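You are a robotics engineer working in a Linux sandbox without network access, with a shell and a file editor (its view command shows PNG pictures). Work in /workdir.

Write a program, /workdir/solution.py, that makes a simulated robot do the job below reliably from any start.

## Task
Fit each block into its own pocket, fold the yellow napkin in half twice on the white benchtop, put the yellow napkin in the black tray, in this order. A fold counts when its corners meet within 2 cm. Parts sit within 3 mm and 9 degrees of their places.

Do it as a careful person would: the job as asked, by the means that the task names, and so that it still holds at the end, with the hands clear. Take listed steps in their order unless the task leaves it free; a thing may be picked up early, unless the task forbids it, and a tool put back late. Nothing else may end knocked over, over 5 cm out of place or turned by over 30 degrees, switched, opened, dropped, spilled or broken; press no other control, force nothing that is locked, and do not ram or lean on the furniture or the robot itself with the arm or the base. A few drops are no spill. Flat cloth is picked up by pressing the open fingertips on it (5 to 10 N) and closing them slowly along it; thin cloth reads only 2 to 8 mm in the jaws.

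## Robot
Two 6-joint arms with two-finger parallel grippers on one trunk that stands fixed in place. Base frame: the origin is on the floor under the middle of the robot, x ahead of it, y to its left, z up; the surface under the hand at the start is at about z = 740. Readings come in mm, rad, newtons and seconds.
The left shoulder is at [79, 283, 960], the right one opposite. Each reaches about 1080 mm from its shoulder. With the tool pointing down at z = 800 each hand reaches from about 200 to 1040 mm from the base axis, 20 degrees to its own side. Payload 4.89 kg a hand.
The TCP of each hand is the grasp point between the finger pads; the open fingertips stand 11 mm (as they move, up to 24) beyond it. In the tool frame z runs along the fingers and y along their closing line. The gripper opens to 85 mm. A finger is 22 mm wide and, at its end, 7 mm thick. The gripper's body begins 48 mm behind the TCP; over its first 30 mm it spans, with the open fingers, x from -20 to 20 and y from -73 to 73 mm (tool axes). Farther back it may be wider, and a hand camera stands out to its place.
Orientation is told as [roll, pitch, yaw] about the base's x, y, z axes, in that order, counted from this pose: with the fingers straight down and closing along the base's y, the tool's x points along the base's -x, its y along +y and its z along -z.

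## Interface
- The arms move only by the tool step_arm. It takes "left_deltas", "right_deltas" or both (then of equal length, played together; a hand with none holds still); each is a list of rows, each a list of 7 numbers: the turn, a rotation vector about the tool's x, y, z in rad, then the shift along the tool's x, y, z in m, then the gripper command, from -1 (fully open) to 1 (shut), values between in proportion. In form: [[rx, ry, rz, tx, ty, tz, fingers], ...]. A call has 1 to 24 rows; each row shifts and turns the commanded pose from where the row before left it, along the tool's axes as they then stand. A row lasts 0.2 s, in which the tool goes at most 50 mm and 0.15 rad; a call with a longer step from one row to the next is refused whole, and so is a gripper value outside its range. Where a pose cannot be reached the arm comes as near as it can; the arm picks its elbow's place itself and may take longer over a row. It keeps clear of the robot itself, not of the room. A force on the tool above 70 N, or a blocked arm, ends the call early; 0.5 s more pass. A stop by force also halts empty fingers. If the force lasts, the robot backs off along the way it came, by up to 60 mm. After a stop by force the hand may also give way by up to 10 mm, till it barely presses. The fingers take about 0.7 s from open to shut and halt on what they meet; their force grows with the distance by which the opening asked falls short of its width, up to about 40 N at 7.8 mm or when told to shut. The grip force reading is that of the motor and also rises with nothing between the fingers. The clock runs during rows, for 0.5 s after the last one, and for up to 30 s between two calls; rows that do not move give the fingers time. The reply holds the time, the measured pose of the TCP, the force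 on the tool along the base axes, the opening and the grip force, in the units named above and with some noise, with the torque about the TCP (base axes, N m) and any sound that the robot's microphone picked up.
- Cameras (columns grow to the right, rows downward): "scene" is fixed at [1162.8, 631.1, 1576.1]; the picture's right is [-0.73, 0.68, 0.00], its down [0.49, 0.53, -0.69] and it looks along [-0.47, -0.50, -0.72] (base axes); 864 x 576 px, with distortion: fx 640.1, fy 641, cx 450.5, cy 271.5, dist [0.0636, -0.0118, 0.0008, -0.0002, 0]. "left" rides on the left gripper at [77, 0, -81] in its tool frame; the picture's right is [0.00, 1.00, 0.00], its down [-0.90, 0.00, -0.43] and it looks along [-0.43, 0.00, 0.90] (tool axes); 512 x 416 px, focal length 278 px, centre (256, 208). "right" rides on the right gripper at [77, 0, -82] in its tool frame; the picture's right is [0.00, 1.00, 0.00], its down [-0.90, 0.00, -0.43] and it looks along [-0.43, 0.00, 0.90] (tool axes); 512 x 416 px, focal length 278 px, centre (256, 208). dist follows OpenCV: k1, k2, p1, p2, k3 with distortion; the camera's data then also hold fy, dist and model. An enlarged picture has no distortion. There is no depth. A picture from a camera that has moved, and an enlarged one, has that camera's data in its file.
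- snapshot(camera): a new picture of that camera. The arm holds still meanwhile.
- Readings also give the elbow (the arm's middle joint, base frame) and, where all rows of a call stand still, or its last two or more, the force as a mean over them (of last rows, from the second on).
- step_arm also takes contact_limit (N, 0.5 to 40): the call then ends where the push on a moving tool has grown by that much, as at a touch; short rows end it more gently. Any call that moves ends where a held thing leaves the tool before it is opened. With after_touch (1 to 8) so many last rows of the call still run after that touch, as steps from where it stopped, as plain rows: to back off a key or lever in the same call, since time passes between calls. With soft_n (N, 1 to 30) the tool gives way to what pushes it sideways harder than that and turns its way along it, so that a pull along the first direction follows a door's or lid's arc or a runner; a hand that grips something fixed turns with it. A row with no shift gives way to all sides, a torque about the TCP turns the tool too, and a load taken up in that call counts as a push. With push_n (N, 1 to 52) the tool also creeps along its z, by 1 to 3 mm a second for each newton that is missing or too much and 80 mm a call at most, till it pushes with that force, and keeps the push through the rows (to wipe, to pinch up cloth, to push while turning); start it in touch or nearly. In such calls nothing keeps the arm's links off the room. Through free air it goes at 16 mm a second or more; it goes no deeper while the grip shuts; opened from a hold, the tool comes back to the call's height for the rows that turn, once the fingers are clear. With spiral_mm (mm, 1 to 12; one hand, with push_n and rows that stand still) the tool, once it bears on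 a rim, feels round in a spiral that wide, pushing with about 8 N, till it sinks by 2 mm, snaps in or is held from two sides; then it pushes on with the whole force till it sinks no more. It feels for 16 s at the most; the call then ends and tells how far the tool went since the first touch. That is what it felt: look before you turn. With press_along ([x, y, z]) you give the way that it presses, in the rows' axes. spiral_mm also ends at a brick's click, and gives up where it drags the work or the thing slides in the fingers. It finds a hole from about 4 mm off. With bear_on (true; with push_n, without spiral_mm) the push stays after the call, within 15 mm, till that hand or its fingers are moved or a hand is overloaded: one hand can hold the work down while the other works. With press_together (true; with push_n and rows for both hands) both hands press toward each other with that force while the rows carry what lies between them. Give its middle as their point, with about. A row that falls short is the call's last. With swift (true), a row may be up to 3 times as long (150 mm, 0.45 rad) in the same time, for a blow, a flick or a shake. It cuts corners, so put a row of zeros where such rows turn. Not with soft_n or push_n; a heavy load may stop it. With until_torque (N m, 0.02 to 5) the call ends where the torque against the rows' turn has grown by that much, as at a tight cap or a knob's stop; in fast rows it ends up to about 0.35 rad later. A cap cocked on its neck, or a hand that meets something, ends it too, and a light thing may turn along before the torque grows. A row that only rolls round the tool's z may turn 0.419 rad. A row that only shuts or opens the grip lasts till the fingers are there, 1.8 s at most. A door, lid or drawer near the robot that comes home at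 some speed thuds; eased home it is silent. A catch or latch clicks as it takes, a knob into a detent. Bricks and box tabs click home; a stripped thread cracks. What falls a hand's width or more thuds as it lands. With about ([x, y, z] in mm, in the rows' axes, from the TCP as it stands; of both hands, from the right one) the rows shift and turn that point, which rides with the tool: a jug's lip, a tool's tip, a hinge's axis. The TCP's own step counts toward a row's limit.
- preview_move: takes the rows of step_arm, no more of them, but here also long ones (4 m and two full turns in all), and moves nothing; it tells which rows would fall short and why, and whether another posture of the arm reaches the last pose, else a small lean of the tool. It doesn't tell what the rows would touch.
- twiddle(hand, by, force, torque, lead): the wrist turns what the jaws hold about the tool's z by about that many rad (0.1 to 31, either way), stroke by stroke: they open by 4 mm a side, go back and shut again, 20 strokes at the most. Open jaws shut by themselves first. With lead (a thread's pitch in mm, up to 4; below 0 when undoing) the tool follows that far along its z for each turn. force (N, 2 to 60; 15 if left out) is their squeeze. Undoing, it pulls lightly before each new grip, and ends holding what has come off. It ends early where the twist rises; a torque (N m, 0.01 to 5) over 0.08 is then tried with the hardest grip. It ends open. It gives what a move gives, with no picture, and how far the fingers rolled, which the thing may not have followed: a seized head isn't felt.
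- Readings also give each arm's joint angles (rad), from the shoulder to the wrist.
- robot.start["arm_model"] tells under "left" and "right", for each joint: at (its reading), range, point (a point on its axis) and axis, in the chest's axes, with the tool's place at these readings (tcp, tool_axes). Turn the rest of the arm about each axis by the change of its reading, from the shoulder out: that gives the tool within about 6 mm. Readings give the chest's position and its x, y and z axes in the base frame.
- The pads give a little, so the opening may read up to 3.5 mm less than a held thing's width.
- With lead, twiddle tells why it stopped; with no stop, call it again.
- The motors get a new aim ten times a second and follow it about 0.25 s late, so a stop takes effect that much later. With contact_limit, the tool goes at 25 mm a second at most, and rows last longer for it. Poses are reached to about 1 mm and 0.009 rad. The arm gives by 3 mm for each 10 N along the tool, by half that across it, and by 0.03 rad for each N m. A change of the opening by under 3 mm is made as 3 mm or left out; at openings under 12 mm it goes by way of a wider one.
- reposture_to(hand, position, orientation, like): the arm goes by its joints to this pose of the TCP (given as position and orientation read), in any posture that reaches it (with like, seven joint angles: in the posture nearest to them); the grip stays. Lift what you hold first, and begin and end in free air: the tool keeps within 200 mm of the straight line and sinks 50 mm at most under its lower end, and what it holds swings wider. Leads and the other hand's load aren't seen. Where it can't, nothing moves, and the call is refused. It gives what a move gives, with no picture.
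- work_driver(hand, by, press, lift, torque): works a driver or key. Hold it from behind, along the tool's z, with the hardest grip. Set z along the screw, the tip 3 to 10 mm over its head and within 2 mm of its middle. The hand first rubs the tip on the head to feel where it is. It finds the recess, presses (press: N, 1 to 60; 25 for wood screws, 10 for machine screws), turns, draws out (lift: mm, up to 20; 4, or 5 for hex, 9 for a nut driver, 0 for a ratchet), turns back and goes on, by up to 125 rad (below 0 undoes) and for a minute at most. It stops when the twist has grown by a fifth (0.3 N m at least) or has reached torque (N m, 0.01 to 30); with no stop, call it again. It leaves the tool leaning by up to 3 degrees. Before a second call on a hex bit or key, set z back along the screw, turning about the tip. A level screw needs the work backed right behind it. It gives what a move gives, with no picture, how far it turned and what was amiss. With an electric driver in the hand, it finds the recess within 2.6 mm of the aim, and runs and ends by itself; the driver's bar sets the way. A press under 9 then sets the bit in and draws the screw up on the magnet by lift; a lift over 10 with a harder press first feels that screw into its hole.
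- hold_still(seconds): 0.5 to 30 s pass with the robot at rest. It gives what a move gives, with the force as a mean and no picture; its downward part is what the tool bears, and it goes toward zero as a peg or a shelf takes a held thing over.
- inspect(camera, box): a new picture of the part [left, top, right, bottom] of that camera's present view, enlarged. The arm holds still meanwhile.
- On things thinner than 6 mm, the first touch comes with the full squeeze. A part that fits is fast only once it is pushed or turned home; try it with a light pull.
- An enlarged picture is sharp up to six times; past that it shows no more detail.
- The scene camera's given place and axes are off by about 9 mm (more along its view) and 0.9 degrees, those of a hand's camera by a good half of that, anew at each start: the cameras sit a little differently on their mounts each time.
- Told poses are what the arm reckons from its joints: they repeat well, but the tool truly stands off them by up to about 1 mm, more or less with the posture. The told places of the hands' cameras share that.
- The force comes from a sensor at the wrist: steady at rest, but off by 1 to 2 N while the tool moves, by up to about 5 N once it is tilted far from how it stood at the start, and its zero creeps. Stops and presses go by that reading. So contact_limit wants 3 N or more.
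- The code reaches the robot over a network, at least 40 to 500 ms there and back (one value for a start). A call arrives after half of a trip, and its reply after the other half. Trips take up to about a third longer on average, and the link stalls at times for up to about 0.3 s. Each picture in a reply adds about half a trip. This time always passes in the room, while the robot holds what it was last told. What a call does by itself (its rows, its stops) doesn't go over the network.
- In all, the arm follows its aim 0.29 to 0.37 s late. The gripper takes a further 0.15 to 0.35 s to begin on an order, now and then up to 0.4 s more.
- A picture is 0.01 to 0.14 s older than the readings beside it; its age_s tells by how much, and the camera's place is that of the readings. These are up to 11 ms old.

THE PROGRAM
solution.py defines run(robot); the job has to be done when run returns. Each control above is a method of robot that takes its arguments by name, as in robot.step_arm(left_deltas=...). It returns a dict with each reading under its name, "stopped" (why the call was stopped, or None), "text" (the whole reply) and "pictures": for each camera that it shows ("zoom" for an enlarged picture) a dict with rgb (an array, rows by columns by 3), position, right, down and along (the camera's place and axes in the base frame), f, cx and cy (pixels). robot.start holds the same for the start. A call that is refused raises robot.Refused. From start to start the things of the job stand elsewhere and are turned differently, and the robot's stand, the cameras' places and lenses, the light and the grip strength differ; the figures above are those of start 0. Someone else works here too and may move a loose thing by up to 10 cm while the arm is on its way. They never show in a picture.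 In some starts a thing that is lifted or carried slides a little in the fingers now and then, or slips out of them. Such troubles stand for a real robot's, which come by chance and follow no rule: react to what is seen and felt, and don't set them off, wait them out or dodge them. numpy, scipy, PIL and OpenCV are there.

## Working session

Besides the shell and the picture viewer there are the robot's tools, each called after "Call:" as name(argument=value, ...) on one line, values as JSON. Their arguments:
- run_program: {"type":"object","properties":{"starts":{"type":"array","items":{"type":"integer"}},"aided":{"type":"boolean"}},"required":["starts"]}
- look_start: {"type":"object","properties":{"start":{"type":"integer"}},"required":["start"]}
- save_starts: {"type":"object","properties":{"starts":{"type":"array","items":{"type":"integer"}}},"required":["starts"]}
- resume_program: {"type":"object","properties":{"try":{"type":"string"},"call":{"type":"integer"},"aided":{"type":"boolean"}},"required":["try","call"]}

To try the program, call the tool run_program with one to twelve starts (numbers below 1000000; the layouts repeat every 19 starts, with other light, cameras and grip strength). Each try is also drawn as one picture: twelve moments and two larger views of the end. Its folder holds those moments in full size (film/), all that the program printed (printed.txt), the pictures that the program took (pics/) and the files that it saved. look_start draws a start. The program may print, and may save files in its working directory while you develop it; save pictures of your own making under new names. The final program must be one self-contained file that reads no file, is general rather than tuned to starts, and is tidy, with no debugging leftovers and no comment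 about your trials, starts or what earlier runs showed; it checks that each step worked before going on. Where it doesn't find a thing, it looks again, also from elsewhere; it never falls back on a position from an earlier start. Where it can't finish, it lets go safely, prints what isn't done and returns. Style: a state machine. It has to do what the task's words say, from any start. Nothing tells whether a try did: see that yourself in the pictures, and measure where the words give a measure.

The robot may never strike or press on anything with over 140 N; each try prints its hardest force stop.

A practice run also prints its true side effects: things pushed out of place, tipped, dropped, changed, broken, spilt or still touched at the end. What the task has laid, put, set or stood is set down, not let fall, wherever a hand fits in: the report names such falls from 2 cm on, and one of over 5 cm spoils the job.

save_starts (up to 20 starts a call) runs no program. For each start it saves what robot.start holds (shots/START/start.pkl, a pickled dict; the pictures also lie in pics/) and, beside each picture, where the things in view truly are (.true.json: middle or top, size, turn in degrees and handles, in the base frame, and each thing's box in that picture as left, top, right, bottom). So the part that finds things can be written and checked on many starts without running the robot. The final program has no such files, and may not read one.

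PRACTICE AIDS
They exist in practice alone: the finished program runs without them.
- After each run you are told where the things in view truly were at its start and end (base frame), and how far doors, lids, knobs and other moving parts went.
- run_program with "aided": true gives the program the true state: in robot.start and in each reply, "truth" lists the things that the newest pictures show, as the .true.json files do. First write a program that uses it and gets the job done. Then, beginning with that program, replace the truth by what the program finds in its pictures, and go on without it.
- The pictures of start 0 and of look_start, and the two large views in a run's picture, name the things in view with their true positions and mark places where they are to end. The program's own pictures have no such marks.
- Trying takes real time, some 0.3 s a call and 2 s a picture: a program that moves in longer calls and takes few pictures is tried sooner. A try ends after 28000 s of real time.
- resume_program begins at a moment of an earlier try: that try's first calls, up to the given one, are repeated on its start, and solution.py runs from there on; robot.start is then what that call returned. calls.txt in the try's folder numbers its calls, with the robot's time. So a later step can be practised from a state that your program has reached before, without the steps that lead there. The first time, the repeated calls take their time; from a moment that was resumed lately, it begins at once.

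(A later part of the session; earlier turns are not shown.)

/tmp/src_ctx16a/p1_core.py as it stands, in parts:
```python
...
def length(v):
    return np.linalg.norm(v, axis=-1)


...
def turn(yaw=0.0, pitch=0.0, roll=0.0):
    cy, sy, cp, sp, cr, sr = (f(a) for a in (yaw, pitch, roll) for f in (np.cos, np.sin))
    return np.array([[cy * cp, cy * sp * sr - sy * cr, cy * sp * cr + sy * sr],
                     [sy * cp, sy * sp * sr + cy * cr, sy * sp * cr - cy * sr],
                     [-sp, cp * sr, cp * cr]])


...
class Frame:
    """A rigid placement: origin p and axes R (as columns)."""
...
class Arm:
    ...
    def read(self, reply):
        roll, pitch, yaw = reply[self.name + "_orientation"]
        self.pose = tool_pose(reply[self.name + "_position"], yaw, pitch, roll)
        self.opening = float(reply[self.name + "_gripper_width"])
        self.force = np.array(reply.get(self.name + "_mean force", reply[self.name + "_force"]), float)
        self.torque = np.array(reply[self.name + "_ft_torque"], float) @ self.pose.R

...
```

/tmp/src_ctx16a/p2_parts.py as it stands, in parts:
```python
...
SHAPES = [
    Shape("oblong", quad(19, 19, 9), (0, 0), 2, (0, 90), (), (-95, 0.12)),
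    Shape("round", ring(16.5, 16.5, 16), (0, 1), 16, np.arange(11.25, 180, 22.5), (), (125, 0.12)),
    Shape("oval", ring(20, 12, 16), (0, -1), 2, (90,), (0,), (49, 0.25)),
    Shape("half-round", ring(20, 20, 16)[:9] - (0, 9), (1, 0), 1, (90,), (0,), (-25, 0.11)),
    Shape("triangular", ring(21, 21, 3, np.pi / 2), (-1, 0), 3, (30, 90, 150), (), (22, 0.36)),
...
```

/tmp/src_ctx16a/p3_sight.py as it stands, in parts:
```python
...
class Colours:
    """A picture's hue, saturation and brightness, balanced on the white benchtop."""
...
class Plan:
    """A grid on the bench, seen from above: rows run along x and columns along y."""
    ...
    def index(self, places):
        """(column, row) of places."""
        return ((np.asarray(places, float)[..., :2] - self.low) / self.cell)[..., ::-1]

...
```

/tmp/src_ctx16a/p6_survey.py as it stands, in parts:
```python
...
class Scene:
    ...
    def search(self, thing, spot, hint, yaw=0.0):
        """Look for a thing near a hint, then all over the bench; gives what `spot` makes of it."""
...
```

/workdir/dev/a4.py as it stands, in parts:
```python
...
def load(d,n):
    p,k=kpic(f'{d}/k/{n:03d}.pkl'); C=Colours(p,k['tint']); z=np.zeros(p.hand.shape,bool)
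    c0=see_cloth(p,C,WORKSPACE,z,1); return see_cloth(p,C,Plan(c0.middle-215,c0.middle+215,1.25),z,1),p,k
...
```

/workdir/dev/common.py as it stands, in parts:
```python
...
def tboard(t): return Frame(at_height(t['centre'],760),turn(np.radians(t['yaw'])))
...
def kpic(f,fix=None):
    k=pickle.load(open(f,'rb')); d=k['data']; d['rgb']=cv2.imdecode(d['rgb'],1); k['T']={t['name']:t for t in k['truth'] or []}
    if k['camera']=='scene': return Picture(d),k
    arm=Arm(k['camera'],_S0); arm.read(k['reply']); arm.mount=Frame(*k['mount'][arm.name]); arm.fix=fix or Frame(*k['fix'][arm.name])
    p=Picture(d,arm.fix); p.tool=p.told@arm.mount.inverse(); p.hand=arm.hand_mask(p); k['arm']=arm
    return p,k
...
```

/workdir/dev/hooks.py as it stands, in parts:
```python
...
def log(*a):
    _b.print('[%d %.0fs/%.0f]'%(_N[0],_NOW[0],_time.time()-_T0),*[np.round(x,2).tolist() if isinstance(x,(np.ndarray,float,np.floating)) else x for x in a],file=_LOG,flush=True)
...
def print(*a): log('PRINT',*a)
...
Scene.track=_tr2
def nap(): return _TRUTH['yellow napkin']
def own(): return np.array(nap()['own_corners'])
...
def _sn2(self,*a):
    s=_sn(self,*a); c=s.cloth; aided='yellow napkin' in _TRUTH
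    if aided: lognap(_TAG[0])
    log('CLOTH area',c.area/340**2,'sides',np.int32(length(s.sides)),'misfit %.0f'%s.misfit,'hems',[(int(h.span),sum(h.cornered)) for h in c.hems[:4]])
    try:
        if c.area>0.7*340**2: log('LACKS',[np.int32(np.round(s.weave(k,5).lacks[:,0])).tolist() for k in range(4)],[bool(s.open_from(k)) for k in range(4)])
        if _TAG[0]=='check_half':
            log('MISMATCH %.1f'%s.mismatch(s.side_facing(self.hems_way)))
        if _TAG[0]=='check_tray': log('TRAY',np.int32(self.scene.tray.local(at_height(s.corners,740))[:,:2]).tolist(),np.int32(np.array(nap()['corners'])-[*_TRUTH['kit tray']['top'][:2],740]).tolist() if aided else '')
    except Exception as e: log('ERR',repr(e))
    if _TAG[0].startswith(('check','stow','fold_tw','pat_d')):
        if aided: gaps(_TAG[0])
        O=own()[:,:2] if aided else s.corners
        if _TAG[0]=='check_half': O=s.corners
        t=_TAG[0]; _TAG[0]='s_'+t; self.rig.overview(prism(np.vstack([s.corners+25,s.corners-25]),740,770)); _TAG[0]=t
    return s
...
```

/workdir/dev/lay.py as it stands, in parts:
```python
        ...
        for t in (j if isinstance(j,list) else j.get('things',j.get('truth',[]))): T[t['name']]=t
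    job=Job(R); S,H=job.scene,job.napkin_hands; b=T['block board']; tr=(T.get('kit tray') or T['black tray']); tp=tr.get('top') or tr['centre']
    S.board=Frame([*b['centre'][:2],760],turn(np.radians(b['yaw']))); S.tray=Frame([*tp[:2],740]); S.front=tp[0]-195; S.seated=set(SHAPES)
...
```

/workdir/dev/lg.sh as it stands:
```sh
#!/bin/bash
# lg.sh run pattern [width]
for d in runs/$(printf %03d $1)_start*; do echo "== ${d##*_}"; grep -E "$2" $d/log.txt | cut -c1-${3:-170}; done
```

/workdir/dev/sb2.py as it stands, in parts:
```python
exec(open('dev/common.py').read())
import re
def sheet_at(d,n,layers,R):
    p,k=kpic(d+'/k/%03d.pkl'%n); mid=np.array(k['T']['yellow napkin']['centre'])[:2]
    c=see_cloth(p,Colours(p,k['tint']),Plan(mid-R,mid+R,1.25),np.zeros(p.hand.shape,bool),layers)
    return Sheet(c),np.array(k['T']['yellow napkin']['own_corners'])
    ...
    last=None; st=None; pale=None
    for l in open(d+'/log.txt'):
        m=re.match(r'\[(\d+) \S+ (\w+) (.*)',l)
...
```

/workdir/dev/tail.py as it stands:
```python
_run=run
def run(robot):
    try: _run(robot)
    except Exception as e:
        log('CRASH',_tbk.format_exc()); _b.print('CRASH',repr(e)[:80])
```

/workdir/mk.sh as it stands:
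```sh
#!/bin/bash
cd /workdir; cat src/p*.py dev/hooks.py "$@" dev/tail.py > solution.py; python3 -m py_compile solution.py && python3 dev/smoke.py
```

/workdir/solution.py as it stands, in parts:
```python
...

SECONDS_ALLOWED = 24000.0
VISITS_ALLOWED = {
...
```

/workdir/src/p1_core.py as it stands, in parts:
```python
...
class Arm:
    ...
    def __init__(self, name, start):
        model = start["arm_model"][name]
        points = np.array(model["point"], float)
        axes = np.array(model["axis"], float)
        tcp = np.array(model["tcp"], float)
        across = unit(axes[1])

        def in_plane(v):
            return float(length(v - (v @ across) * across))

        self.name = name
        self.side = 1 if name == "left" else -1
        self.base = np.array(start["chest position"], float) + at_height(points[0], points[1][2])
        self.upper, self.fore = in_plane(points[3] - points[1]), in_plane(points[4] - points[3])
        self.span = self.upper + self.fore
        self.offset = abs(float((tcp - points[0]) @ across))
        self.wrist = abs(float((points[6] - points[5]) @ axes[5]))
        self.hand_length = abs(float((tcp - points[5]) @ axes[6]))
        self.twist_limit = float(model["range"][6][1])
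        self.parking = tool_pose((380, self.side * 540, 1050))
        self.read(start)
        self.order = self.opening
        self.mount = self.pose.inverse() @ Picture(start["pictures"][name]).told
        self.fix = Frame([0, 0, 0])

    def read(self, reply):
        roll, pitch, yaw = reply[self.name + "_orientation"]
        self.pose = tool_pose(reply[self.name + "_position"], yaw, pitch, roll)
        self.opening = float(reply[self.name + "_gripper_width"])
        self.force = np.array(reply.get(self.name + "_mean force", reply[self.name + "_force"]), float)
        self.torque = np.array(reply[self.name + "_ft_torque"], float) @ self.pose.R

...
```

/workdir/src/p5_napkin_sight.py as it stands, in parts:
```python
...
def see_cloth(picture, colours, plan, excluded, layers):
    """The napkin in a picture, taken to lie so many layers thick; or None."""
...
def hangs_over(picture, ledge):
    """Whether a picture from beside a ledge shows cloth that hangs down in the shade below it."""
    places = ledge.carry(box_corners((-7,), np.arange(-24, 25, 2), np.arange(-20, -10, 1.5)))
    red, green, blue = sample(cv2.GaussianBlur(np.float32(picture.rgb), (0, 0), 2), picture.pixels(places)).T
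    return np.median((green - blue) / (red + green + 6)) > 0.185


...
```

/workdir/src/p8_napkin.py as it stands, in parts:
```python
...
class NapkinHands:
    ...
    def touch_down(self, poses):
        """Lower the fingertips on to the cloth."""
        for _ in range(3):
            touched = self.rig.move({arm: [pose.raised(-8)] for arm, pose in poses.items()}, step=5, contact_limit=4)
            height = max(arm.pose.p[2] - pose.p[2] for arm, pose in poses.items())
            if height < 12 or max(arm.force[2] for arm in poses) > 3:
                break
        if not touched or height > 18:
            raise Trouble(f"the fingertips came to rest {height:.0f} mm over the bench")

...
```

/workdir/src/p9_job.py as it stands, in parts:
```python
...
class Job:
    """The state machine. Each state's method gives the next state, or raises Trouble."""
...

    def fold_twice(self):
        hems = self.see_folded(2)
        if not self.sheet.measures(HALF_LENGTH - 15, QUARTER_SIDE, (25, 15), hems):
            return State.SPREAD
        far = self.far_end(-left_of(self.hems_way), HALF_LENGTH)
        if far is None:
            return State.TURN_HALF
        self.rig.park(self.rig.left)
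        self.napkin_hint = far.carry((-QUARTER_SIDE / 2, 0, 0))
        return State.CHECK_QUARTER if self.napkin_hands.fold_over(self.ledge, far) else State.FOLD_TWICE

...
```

```bash
cd /workdir && cat > /tmp/m.py <<'E'
exec(open('dev/common.py').read())
import re
for d in sorted(glob.glob('runs/09[15]_start*')):
    out=[]
    for l in open(d+'/log.txt'):
        m=re.match(r'\[(\d+) \S+ +(\w+) (.*)',l)
        if not m: continue
        k,r=m.group(2),m.group(3)
        if k=='FACES': w=r.split()[1]; led=eval(r[r.index('['):])
        if k=='pic' and ('g_stow' in r or 'g_fold_twice' in r):
            p,kk=kpic(d+'/k/%03d.pkl'%int(m.group(1))); ledge=Frame((*led,740),turn(np.pi/2*(led[1]<-500)))
            out.append((r.split()[1][2:4],w,int(hangs_over(p,ledge))))
        if k=='CHECK' and 'tray' in r: out.append(r.split()[2])
    if out: print(d[5:8],d[14:],*out)
# mock run of the late states
from scipy.spatial.transform import Rotation as Ro
S=_S0
D='runs/095_start155'
class Robot:
    class Refused(Exception): pass
    start=S; pic=None
    def __init__(s): s.r={k:v for k,v in S.items() if k!='pictures'}; s.r.update(stopped=None,text='')
    def step_arm(s,**kw):
        for a in('left','right'):
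            Dm=np.diag([-1.,1,-1]); R=Ro.from_euler('xyz',s.r[a+'_orientation']).as_matrix()@Dm; p=np.array(s.r[a+'_position'],float)
            for row in kw.get(a+'_deltas',[]):
                assert length(np.array(row[:3]))<.15 and length(np.array(row[3:6]))<.05
                p=p+R@np.array(row[3:6])*1000; R=R@Ro.from_rotvec(row[:3]).as_matrix(); s.r[a+'_gripper_width']=max(4.,(1-row[6])*42.5)
            s.r[a+'_position']=p.tolist(); s.r[a+'_orientation']=Ro.from_matrix(R@Dm).as_euler('xyz').tolist()
        r=dict(s.r)
        if 'contact_limit' in kw: r['stopped']='touch'
        return r
    def preview_move(s,**kw): return dict(text='fine')
    def hold_still(s,seconds): return dict(s.r)
    def snapshot(s,camera): return dict(pictures={camera:s.pic or S['pictures'][camera]},text='',stopped=None)
txt=open(D+'/log.txt').read()
marks=[(int(a),b) for a,b in re.findall(r'\[(\d+) \S+ GAPS (\w+)',txt)]
grips=[int(a) for a in re.findall(r'\[(\d+) \S+ +pic right g_',txt)]
print(marks,grips,re.findall(r'FACES.*',txt))
def sheet_at(n,layers,R=220):
    p,k=kpic(D+'/k/%03d.pkl'%n); mid=np.array(k['T']['yellow napkin']['centre'])[:2]
    return see_cloth(p,Colours(p,k['tint']),Plan(mid-R,mid+R,1.25),np.zeros(p.hand.shape,bool),layers),k
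for n,tag in marks:
    R=Robot(); j=Job(R); c,k=sheet_at(n,4); sc=j.scene
    T=start(155%19)[1]; sc.board=tboard(T['block board']); sc.tray=Frame([*T['kit tray']['top'][:2],740]); sc.seated=set(SHAPES); sc.napkin=c
    led=eval(re.search(r'FACES.*(\[.*\])',txt[txt.index('[%d '%(n-40)):]).group(1)) if tag in('stow','fold_twice') else None
    sc.front=float(re.search(r'FACES.*\[([\d.]+)',txt).group(1)); sc.find_napkin=lambda h,l:c
    j.hems_way=np.array([-1.,0]) if tag!='fold_twice' else np.array([0,1.]); j.pale_on_top=np.array([True,False])
    if led: j.ledge=Frame((*led,740))
    g=[x for x in grips if x>n]
    if g: d=pickle.load(open(D+'/k/%03d.pkl'%g[0],'rb'))['data']; d['rgb']=cv2.imdecode(d['rgb'],1); R.pic=d
    try: print(n,tag,getattr(j,tag)(),j.napkin_hands.overhangs,list(j.napkin_hands.holds))
    except Trouble as t: print(n,tag,'TROUBLE',t)
E
timeout 200 python3 /tmp/m.py
```

```text
091 134 ('fo', '1.9', 0) ('st', '4.1', 0) 14
091 135 ('fo', '1.9', 0) ('st', '2.9', 0) 11
091 136 ('fo', '1.9', 0) ('st', '3.2', 1) 142
091 138 ('fo', '1.9', 0) ('st', '4.8', 0) 13
091 139 ('fo', '2.0', 0) ('st', '2.8', 0) 56
091 140 ('fo', '2.1', 0) ('st', '12.8', 0) 71
091 141 ('fo', '12.5', 0)
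091 143 ('fo', '1.9', 0) ('st', '3.6', 0) 29
091 145 ('fo', '1.9', 0) ('st', '4.2', 0) 15 ('fo', '1.9', 0) ('st', '3.0', 0) 6
091 149 ('fo', '2.1', 0) ('st', '3.5', 0) 45 ('fo', '2.1', 0) ('st', '5.2', 0) 23
095 152 ('fo', '1.9', 0) ('st', '3.0', 0) 7 ('fo', '10.7', 0)
095 154 ('fo', '2.1', 0)
095 155 ('fo', '2.1', 0) ('st', '2.8', 1) 122 ('fo', '2.1', 0) ('st', '4.4', 0) 11
095 157 ('fo', '2.0', 0) ('st', '3.1', 1) 234
095 158 ('fo', '2.1', 0)
095 161 ('fo', '2.1', 0) ('st', '3.2', 1) 176 ('fo', '2.1', 0) ('st', '2.9', 0) 32
095 163 ('fo', '2.2', 0) ('st', '10.8', 0) ('fo', '2.2', 0) ('st', '3.6', 0) 19
095 165 ('fo', '2.0', 0) ('st', '11.2', 0)
095 170 ('fo', '2.0', 0) ('st', '3.9', 0) 13 ('fo', '2.5', 0) ('st', '14.0', 0) ('fo', '2.0', 0)
[(520, 'check_half'), (535, 'fold_twice'), (550, 'check_quarter'), (566, 'stow'), (586, 'pat_down'), (599, 'check_tray'), (784, 'check_half'), (801, 'fold_twice'), (816, 'check_quarter'), (830, 'stow'), (850, 'pat_down'), (863, 'check_tray')] [542, 573, 808, 837] ['FACES right 2.1 pitch 0.85 [468.0, -80.0]', 'FACES right 2.8 pitch 0.85 [468.0, -32.0]', 'FACES right 2.1 pitch 0.85 [468.0, -43.0]', 'FACES right 4.4 pitch 0.85 [468.0, -36.0]']
520 check_half State.TURN_HALF {333.0: 24.0, 164.0: 24.5} []
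535 fold_twice State.CHECK_QUARTER {333.0: 24.0, 164.0: 24.5} []
550 check_quarter State.SHAKE_OUT {333.0: 24.0, 164.0: 24.5} []
566 stow State.STOW {333.0: 24.0, 164.0: 20.5} []
586 pat_down State.CHECK_TRAY {333.0: 24.0, 164.0: 24.5} []
599 check_tray State.SHAKE_OUT {333.0: 24.0, 164.0: 24.5} []
784 check_half State.TURN_HALF {333.0: 24.0, 164.0: 24.5} []
801 fold_twice State.CHECK_QUARTER {333.0: 24.0, 164.0: 24.5} []
816 check_quarter State.SLIDE_TO_EDGE {333.0: 24.0, 164.0: 24.5} []
830 stow State.PAT_DOWN {333.0: 24.0, 164.0: 24.5} []
850 pat_down State.CHECK_TRAY {333.0: 24.0, 164.0: 24.5} []
863 check_tray State.SHAKE_OUT {333.0: 24.0, 164.0: 24.5} []
```

```bash
cd /workdir && echo "SECONDS_ALLOWED=130.0" > dev/k1.py && ./mk.sh dev/k1.py | tail -3
```

```text
smoke ok
```

Call:
run_program(starts=[153,166], aided=true)

```text
start 153: the program ran to its end; ended at 169 s after 97 calls; force stops 0; side effects: none; picture: runs/097_start153/film.png
truly, at the start (base frame, mm): block board middle [864.0, 245.0, 750.0], turned 150.0 degrees; square block middle [513.0, 512.0, 761.0], turned -123.0 degrees; round block middle [768.0, 477.0, 761.0], turned 74.0 degrees; hexagonal block middle [724.0, 398.0, 761.0], turned -35.0 degrees; triangular block middle [542.0, 155.0, 761.0], turned -19.0 degrees; oblong block middle [615.0, 276.0, 761.0], turned -135.0 degrees; half-round block middle [545.0, 348.0, 761.0], turned 119.0 degrees; pentagonal block middle [482.0, -8.0, 761.0], turned 23.0 degrees; oval block middle [661.0, 328.0, 761.0], turned -12.0 degrees; trapezoid block middle [610.0, 212.0, 761.0], turned 25.0 degrees; yellow napkin middle [746.0, -53.0, 762.0], its own corners [[690.0, 20.0, 741.0], [682.0, -73.0, 741.0], [812.0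, -150.0, 744.0], [762.0, 49.0, 743.0]], 26% lying open; white benchtop top [775.0, -50.0, 740.0], turned -90.0 degrees; kit tray top [620.0, -385.0, 744.0], turned -90.0 degrees; black tray middle [620.0, -385.0, 755.0], turned -90.0 degrees
truly, at the end (base frame, mm): block board middle [864.0, 245.0, 750.0], turned 150.0 degrees; square block middle [885.0, 168.0, 768.0], turned -121.0 degrees; round block middle [768.0, 477.0, 761.0], turned 74.0 degrees; hexagonal block middle [724.0, 398.0, 761.0], turned -35.0 degrees; triangular block middle [910.0, 221.0, 768.0], turned 31.0 degrees; oblong block middle [615.0, 276.0, 761.0], turned -135.0 degrees; half-round block middle [545.0, 348.0, 761.0], turned 119.0 degrees; pentagonal block middle [941.0, 267.0, 768.0], turned 6.0 degrees; oval block middle [490.0, 240.0, 761.0], turned -12.0 degrees; trapezoid block middle [610.0, 212.0, 761.0], turned 25.0 degrees; yellow napkin middle [746.0, -53.0, 762.0], its own corners [[690.0, 20.0, 741.0], [682.0, -73.0, 741.0], [812.0, -150.0, 744.0], [762.0, 49.0, 743.0]], 26% lying open; white benchtop top [775.0, -50.0, 740.0], turned -90.0 degrees; kit tray top [620.0, -385.0, 744.0], turned -90.0 degrees; black tray middle [620.0, -385.0, 755.0], turned -90.0 degrees

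start 166: the program ran to its end; ended at 163 s after 79 calls; force stops 0; side effects: none; picture: runs/097_start166/film.png
truly, at the start (base frame, mm): block board middle [858.0, 168.0, 750.0], turned -88.0 degrees; square block middle [1018.0, 222.0, 761.0], turned -111.0 degrees; round block middle [876.0, -22.0, 761.0], turned -63.0 degrees; hexagonal block middle [824.0, 342.0, 761.0], turned -179.0 degrees; triangular block middle [659.0, 202.0, 761.0], turned -172.0 degrees; oblong block middle [656.0, 345.0, 761.0], turned 115.0 degrees; half-round block middle [795.0, 38.0, 761.0], turned -142.0 degrees; pentagonal block middle [711.0, 292.0, 761.0], turned 144.0 degrees; oval block middle [664.0, 74.0, 761.0], turned -101.0 degrees; trapezoid block middle [720.0, -53.0, 761.0], turned 161.0 degrees; yellow napkin middle [835.0, -177.0, 761.0], its own corners [[791.0, -96.0, 741.0], [775.0, -188.0, 741.0], [946.0, -256.0, 741.0], [842.0, -91.0, 741.0]], 30% lying open; white benchtop top [925.0, -150.0, 740.0], turned -90.0 degrees; kit tray top [770.0, -485.0, 744.0], turned -90.0 degrees; black tray middle [770.0, -485.0, 755.0], turned -90.0 degrees
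truly, at the end (base frame, mm): block board middle [856.0, 171.0, 750.0], turned -88.0 degrees; square block middle [1026.0, 203.0, 761.0], turned -111.0 degrees; round block middle [912.0, 174.0, 768.0], turned -57.0 degrees; hexagonal block middle [914.0, 117.0, 768.0], turned 152.0 degrees; triangular block middle [659.0, 202.0, 761.0], turned -172.0 degrees; oblong block middle [656.0, 345.0, 761.0], turned 115.0 degrees; half-round block middle [795.0, 38.0, 761.0], turned -142.0 degrees; pentagonal block middle [711.0, 292.0, 761.0], turned 144.0 degrees; oval block middle [664.0, 74.0, 761.0], turned -101.0 degrees; trapezoid block middle [720.0, -53.0, 761.0], turned 161.0 degrees; yellow napkin middle [835.0, -177.0, 761.0], its own corners [[791.0, -96.0, 741.0], [775.0, -188.0, 741.0], [946.0, -256.0, 741.0], [842.0, -91.0, 741.0]], 30% lying open; white benchtop top [925.0, -150.0, 740.0], turned -90.0 degrees; kit tray top [770.0, -485.0, 744.0], turned -90.0 degrees
```

```bash
cd /workdir; dev/lg.sh 96 'STATE|PRINT|FOUND|CRASH|GRIP'
```

```text
== start*grep: runs/096_start*/log.txt: No such file or directory
```

```bash
cd /workdir && dev/lg.sh 97 'PRINT|FOUND|CRASH'; cat src/p*.py | sed 's/^SECONDS_ALLOWED = 24000.0/SECONDS_ALLOWED = 6100.0/' > solution.py && python3 -m py_compile solution.py && head -30 solution.py && grep -n "print(\|open(\|truth\|SECONDS_ALLOWED" solution.py; awk 'length>120' solution.py | wc -l; cp -r src /tmp/src_ctx16b; cp solution.py /tmp/sol_098.py
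```

```text
== start153
[38 67s/60] FOUND 0 {'oblo': 0.3, 'roun': 0.3, 'oval': 0.9, 'half': 0.5, 'tria': 0.5, 'squa': 1.1, 'hexa': 0.1, 'trap': 1.1, 'pent': 0.5}
[97 169s/147] PRINT Gave up at FIT_BLOCK: the oblong block is not in its pocket; the round block is not in its pocket; the oval block is not in its pocket; the half-round
== start166
[37 73s/62] FOUND 0 {'oblo': 0.4, 'half': 1.1, 'tria': 1.0, 'hexa': 0.9, 'pent': 1.3, 'roun': 1.1, 'oval': 1.2, 'trap': 1.0, 'squa': 1.6}
[77 156s/137] PRINT TAKE_BLOCK: the left hand ended 0 mm short (stopped in row 5 (left hand): the held thing left the tool; the commanded pose is now the measured one)
[79 163s/142] PRINT Gave up at FIND_BLOCKS: the oblong block is not in its pocket; the oval block is not in its pocket; the half-round block is not in its pocket; the tri
"""Fit nine blocks into their pockets, fold the napkin twice and lay it in the tray.

Lengths are in mm, angles in rad, and places in the robot's base frame.
"""
import time
from collections import namedtuple
from enum import Enum, auto
from functools import partial
from itertools import product

import cv2
import numpy as np
from scipy import ndimage
from scipy.optimize import least_squares
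from scipy.spatial.transform import Rotation

# ---------------------------------------------------------------- geometry

UP = np.array([0.0, 0.0, 1.0])
FINGERS_DOWN = np.diag([-1.0, 1.0, -1.0])
BENCH_Z = 740.0


class Trouble(Exception):
    """A step did not work out; the text says what was seen or felt."""


def wrap(angle):
    return (angle + np.pi) % (2 * np.pi) - np.pi

2508:SECONDS_ALLOWED = 6100.0
2543:        deadline = time.monotonic() + SECONDS_ALLOWED
2551:                print(f"{state.name}: {trouble}")
2561:        print(f"Gave up at {state.name}: {'; '.join(undone)}." if undone else "Done.")
2575:            print(f"letting go: {trouble}")
0
```

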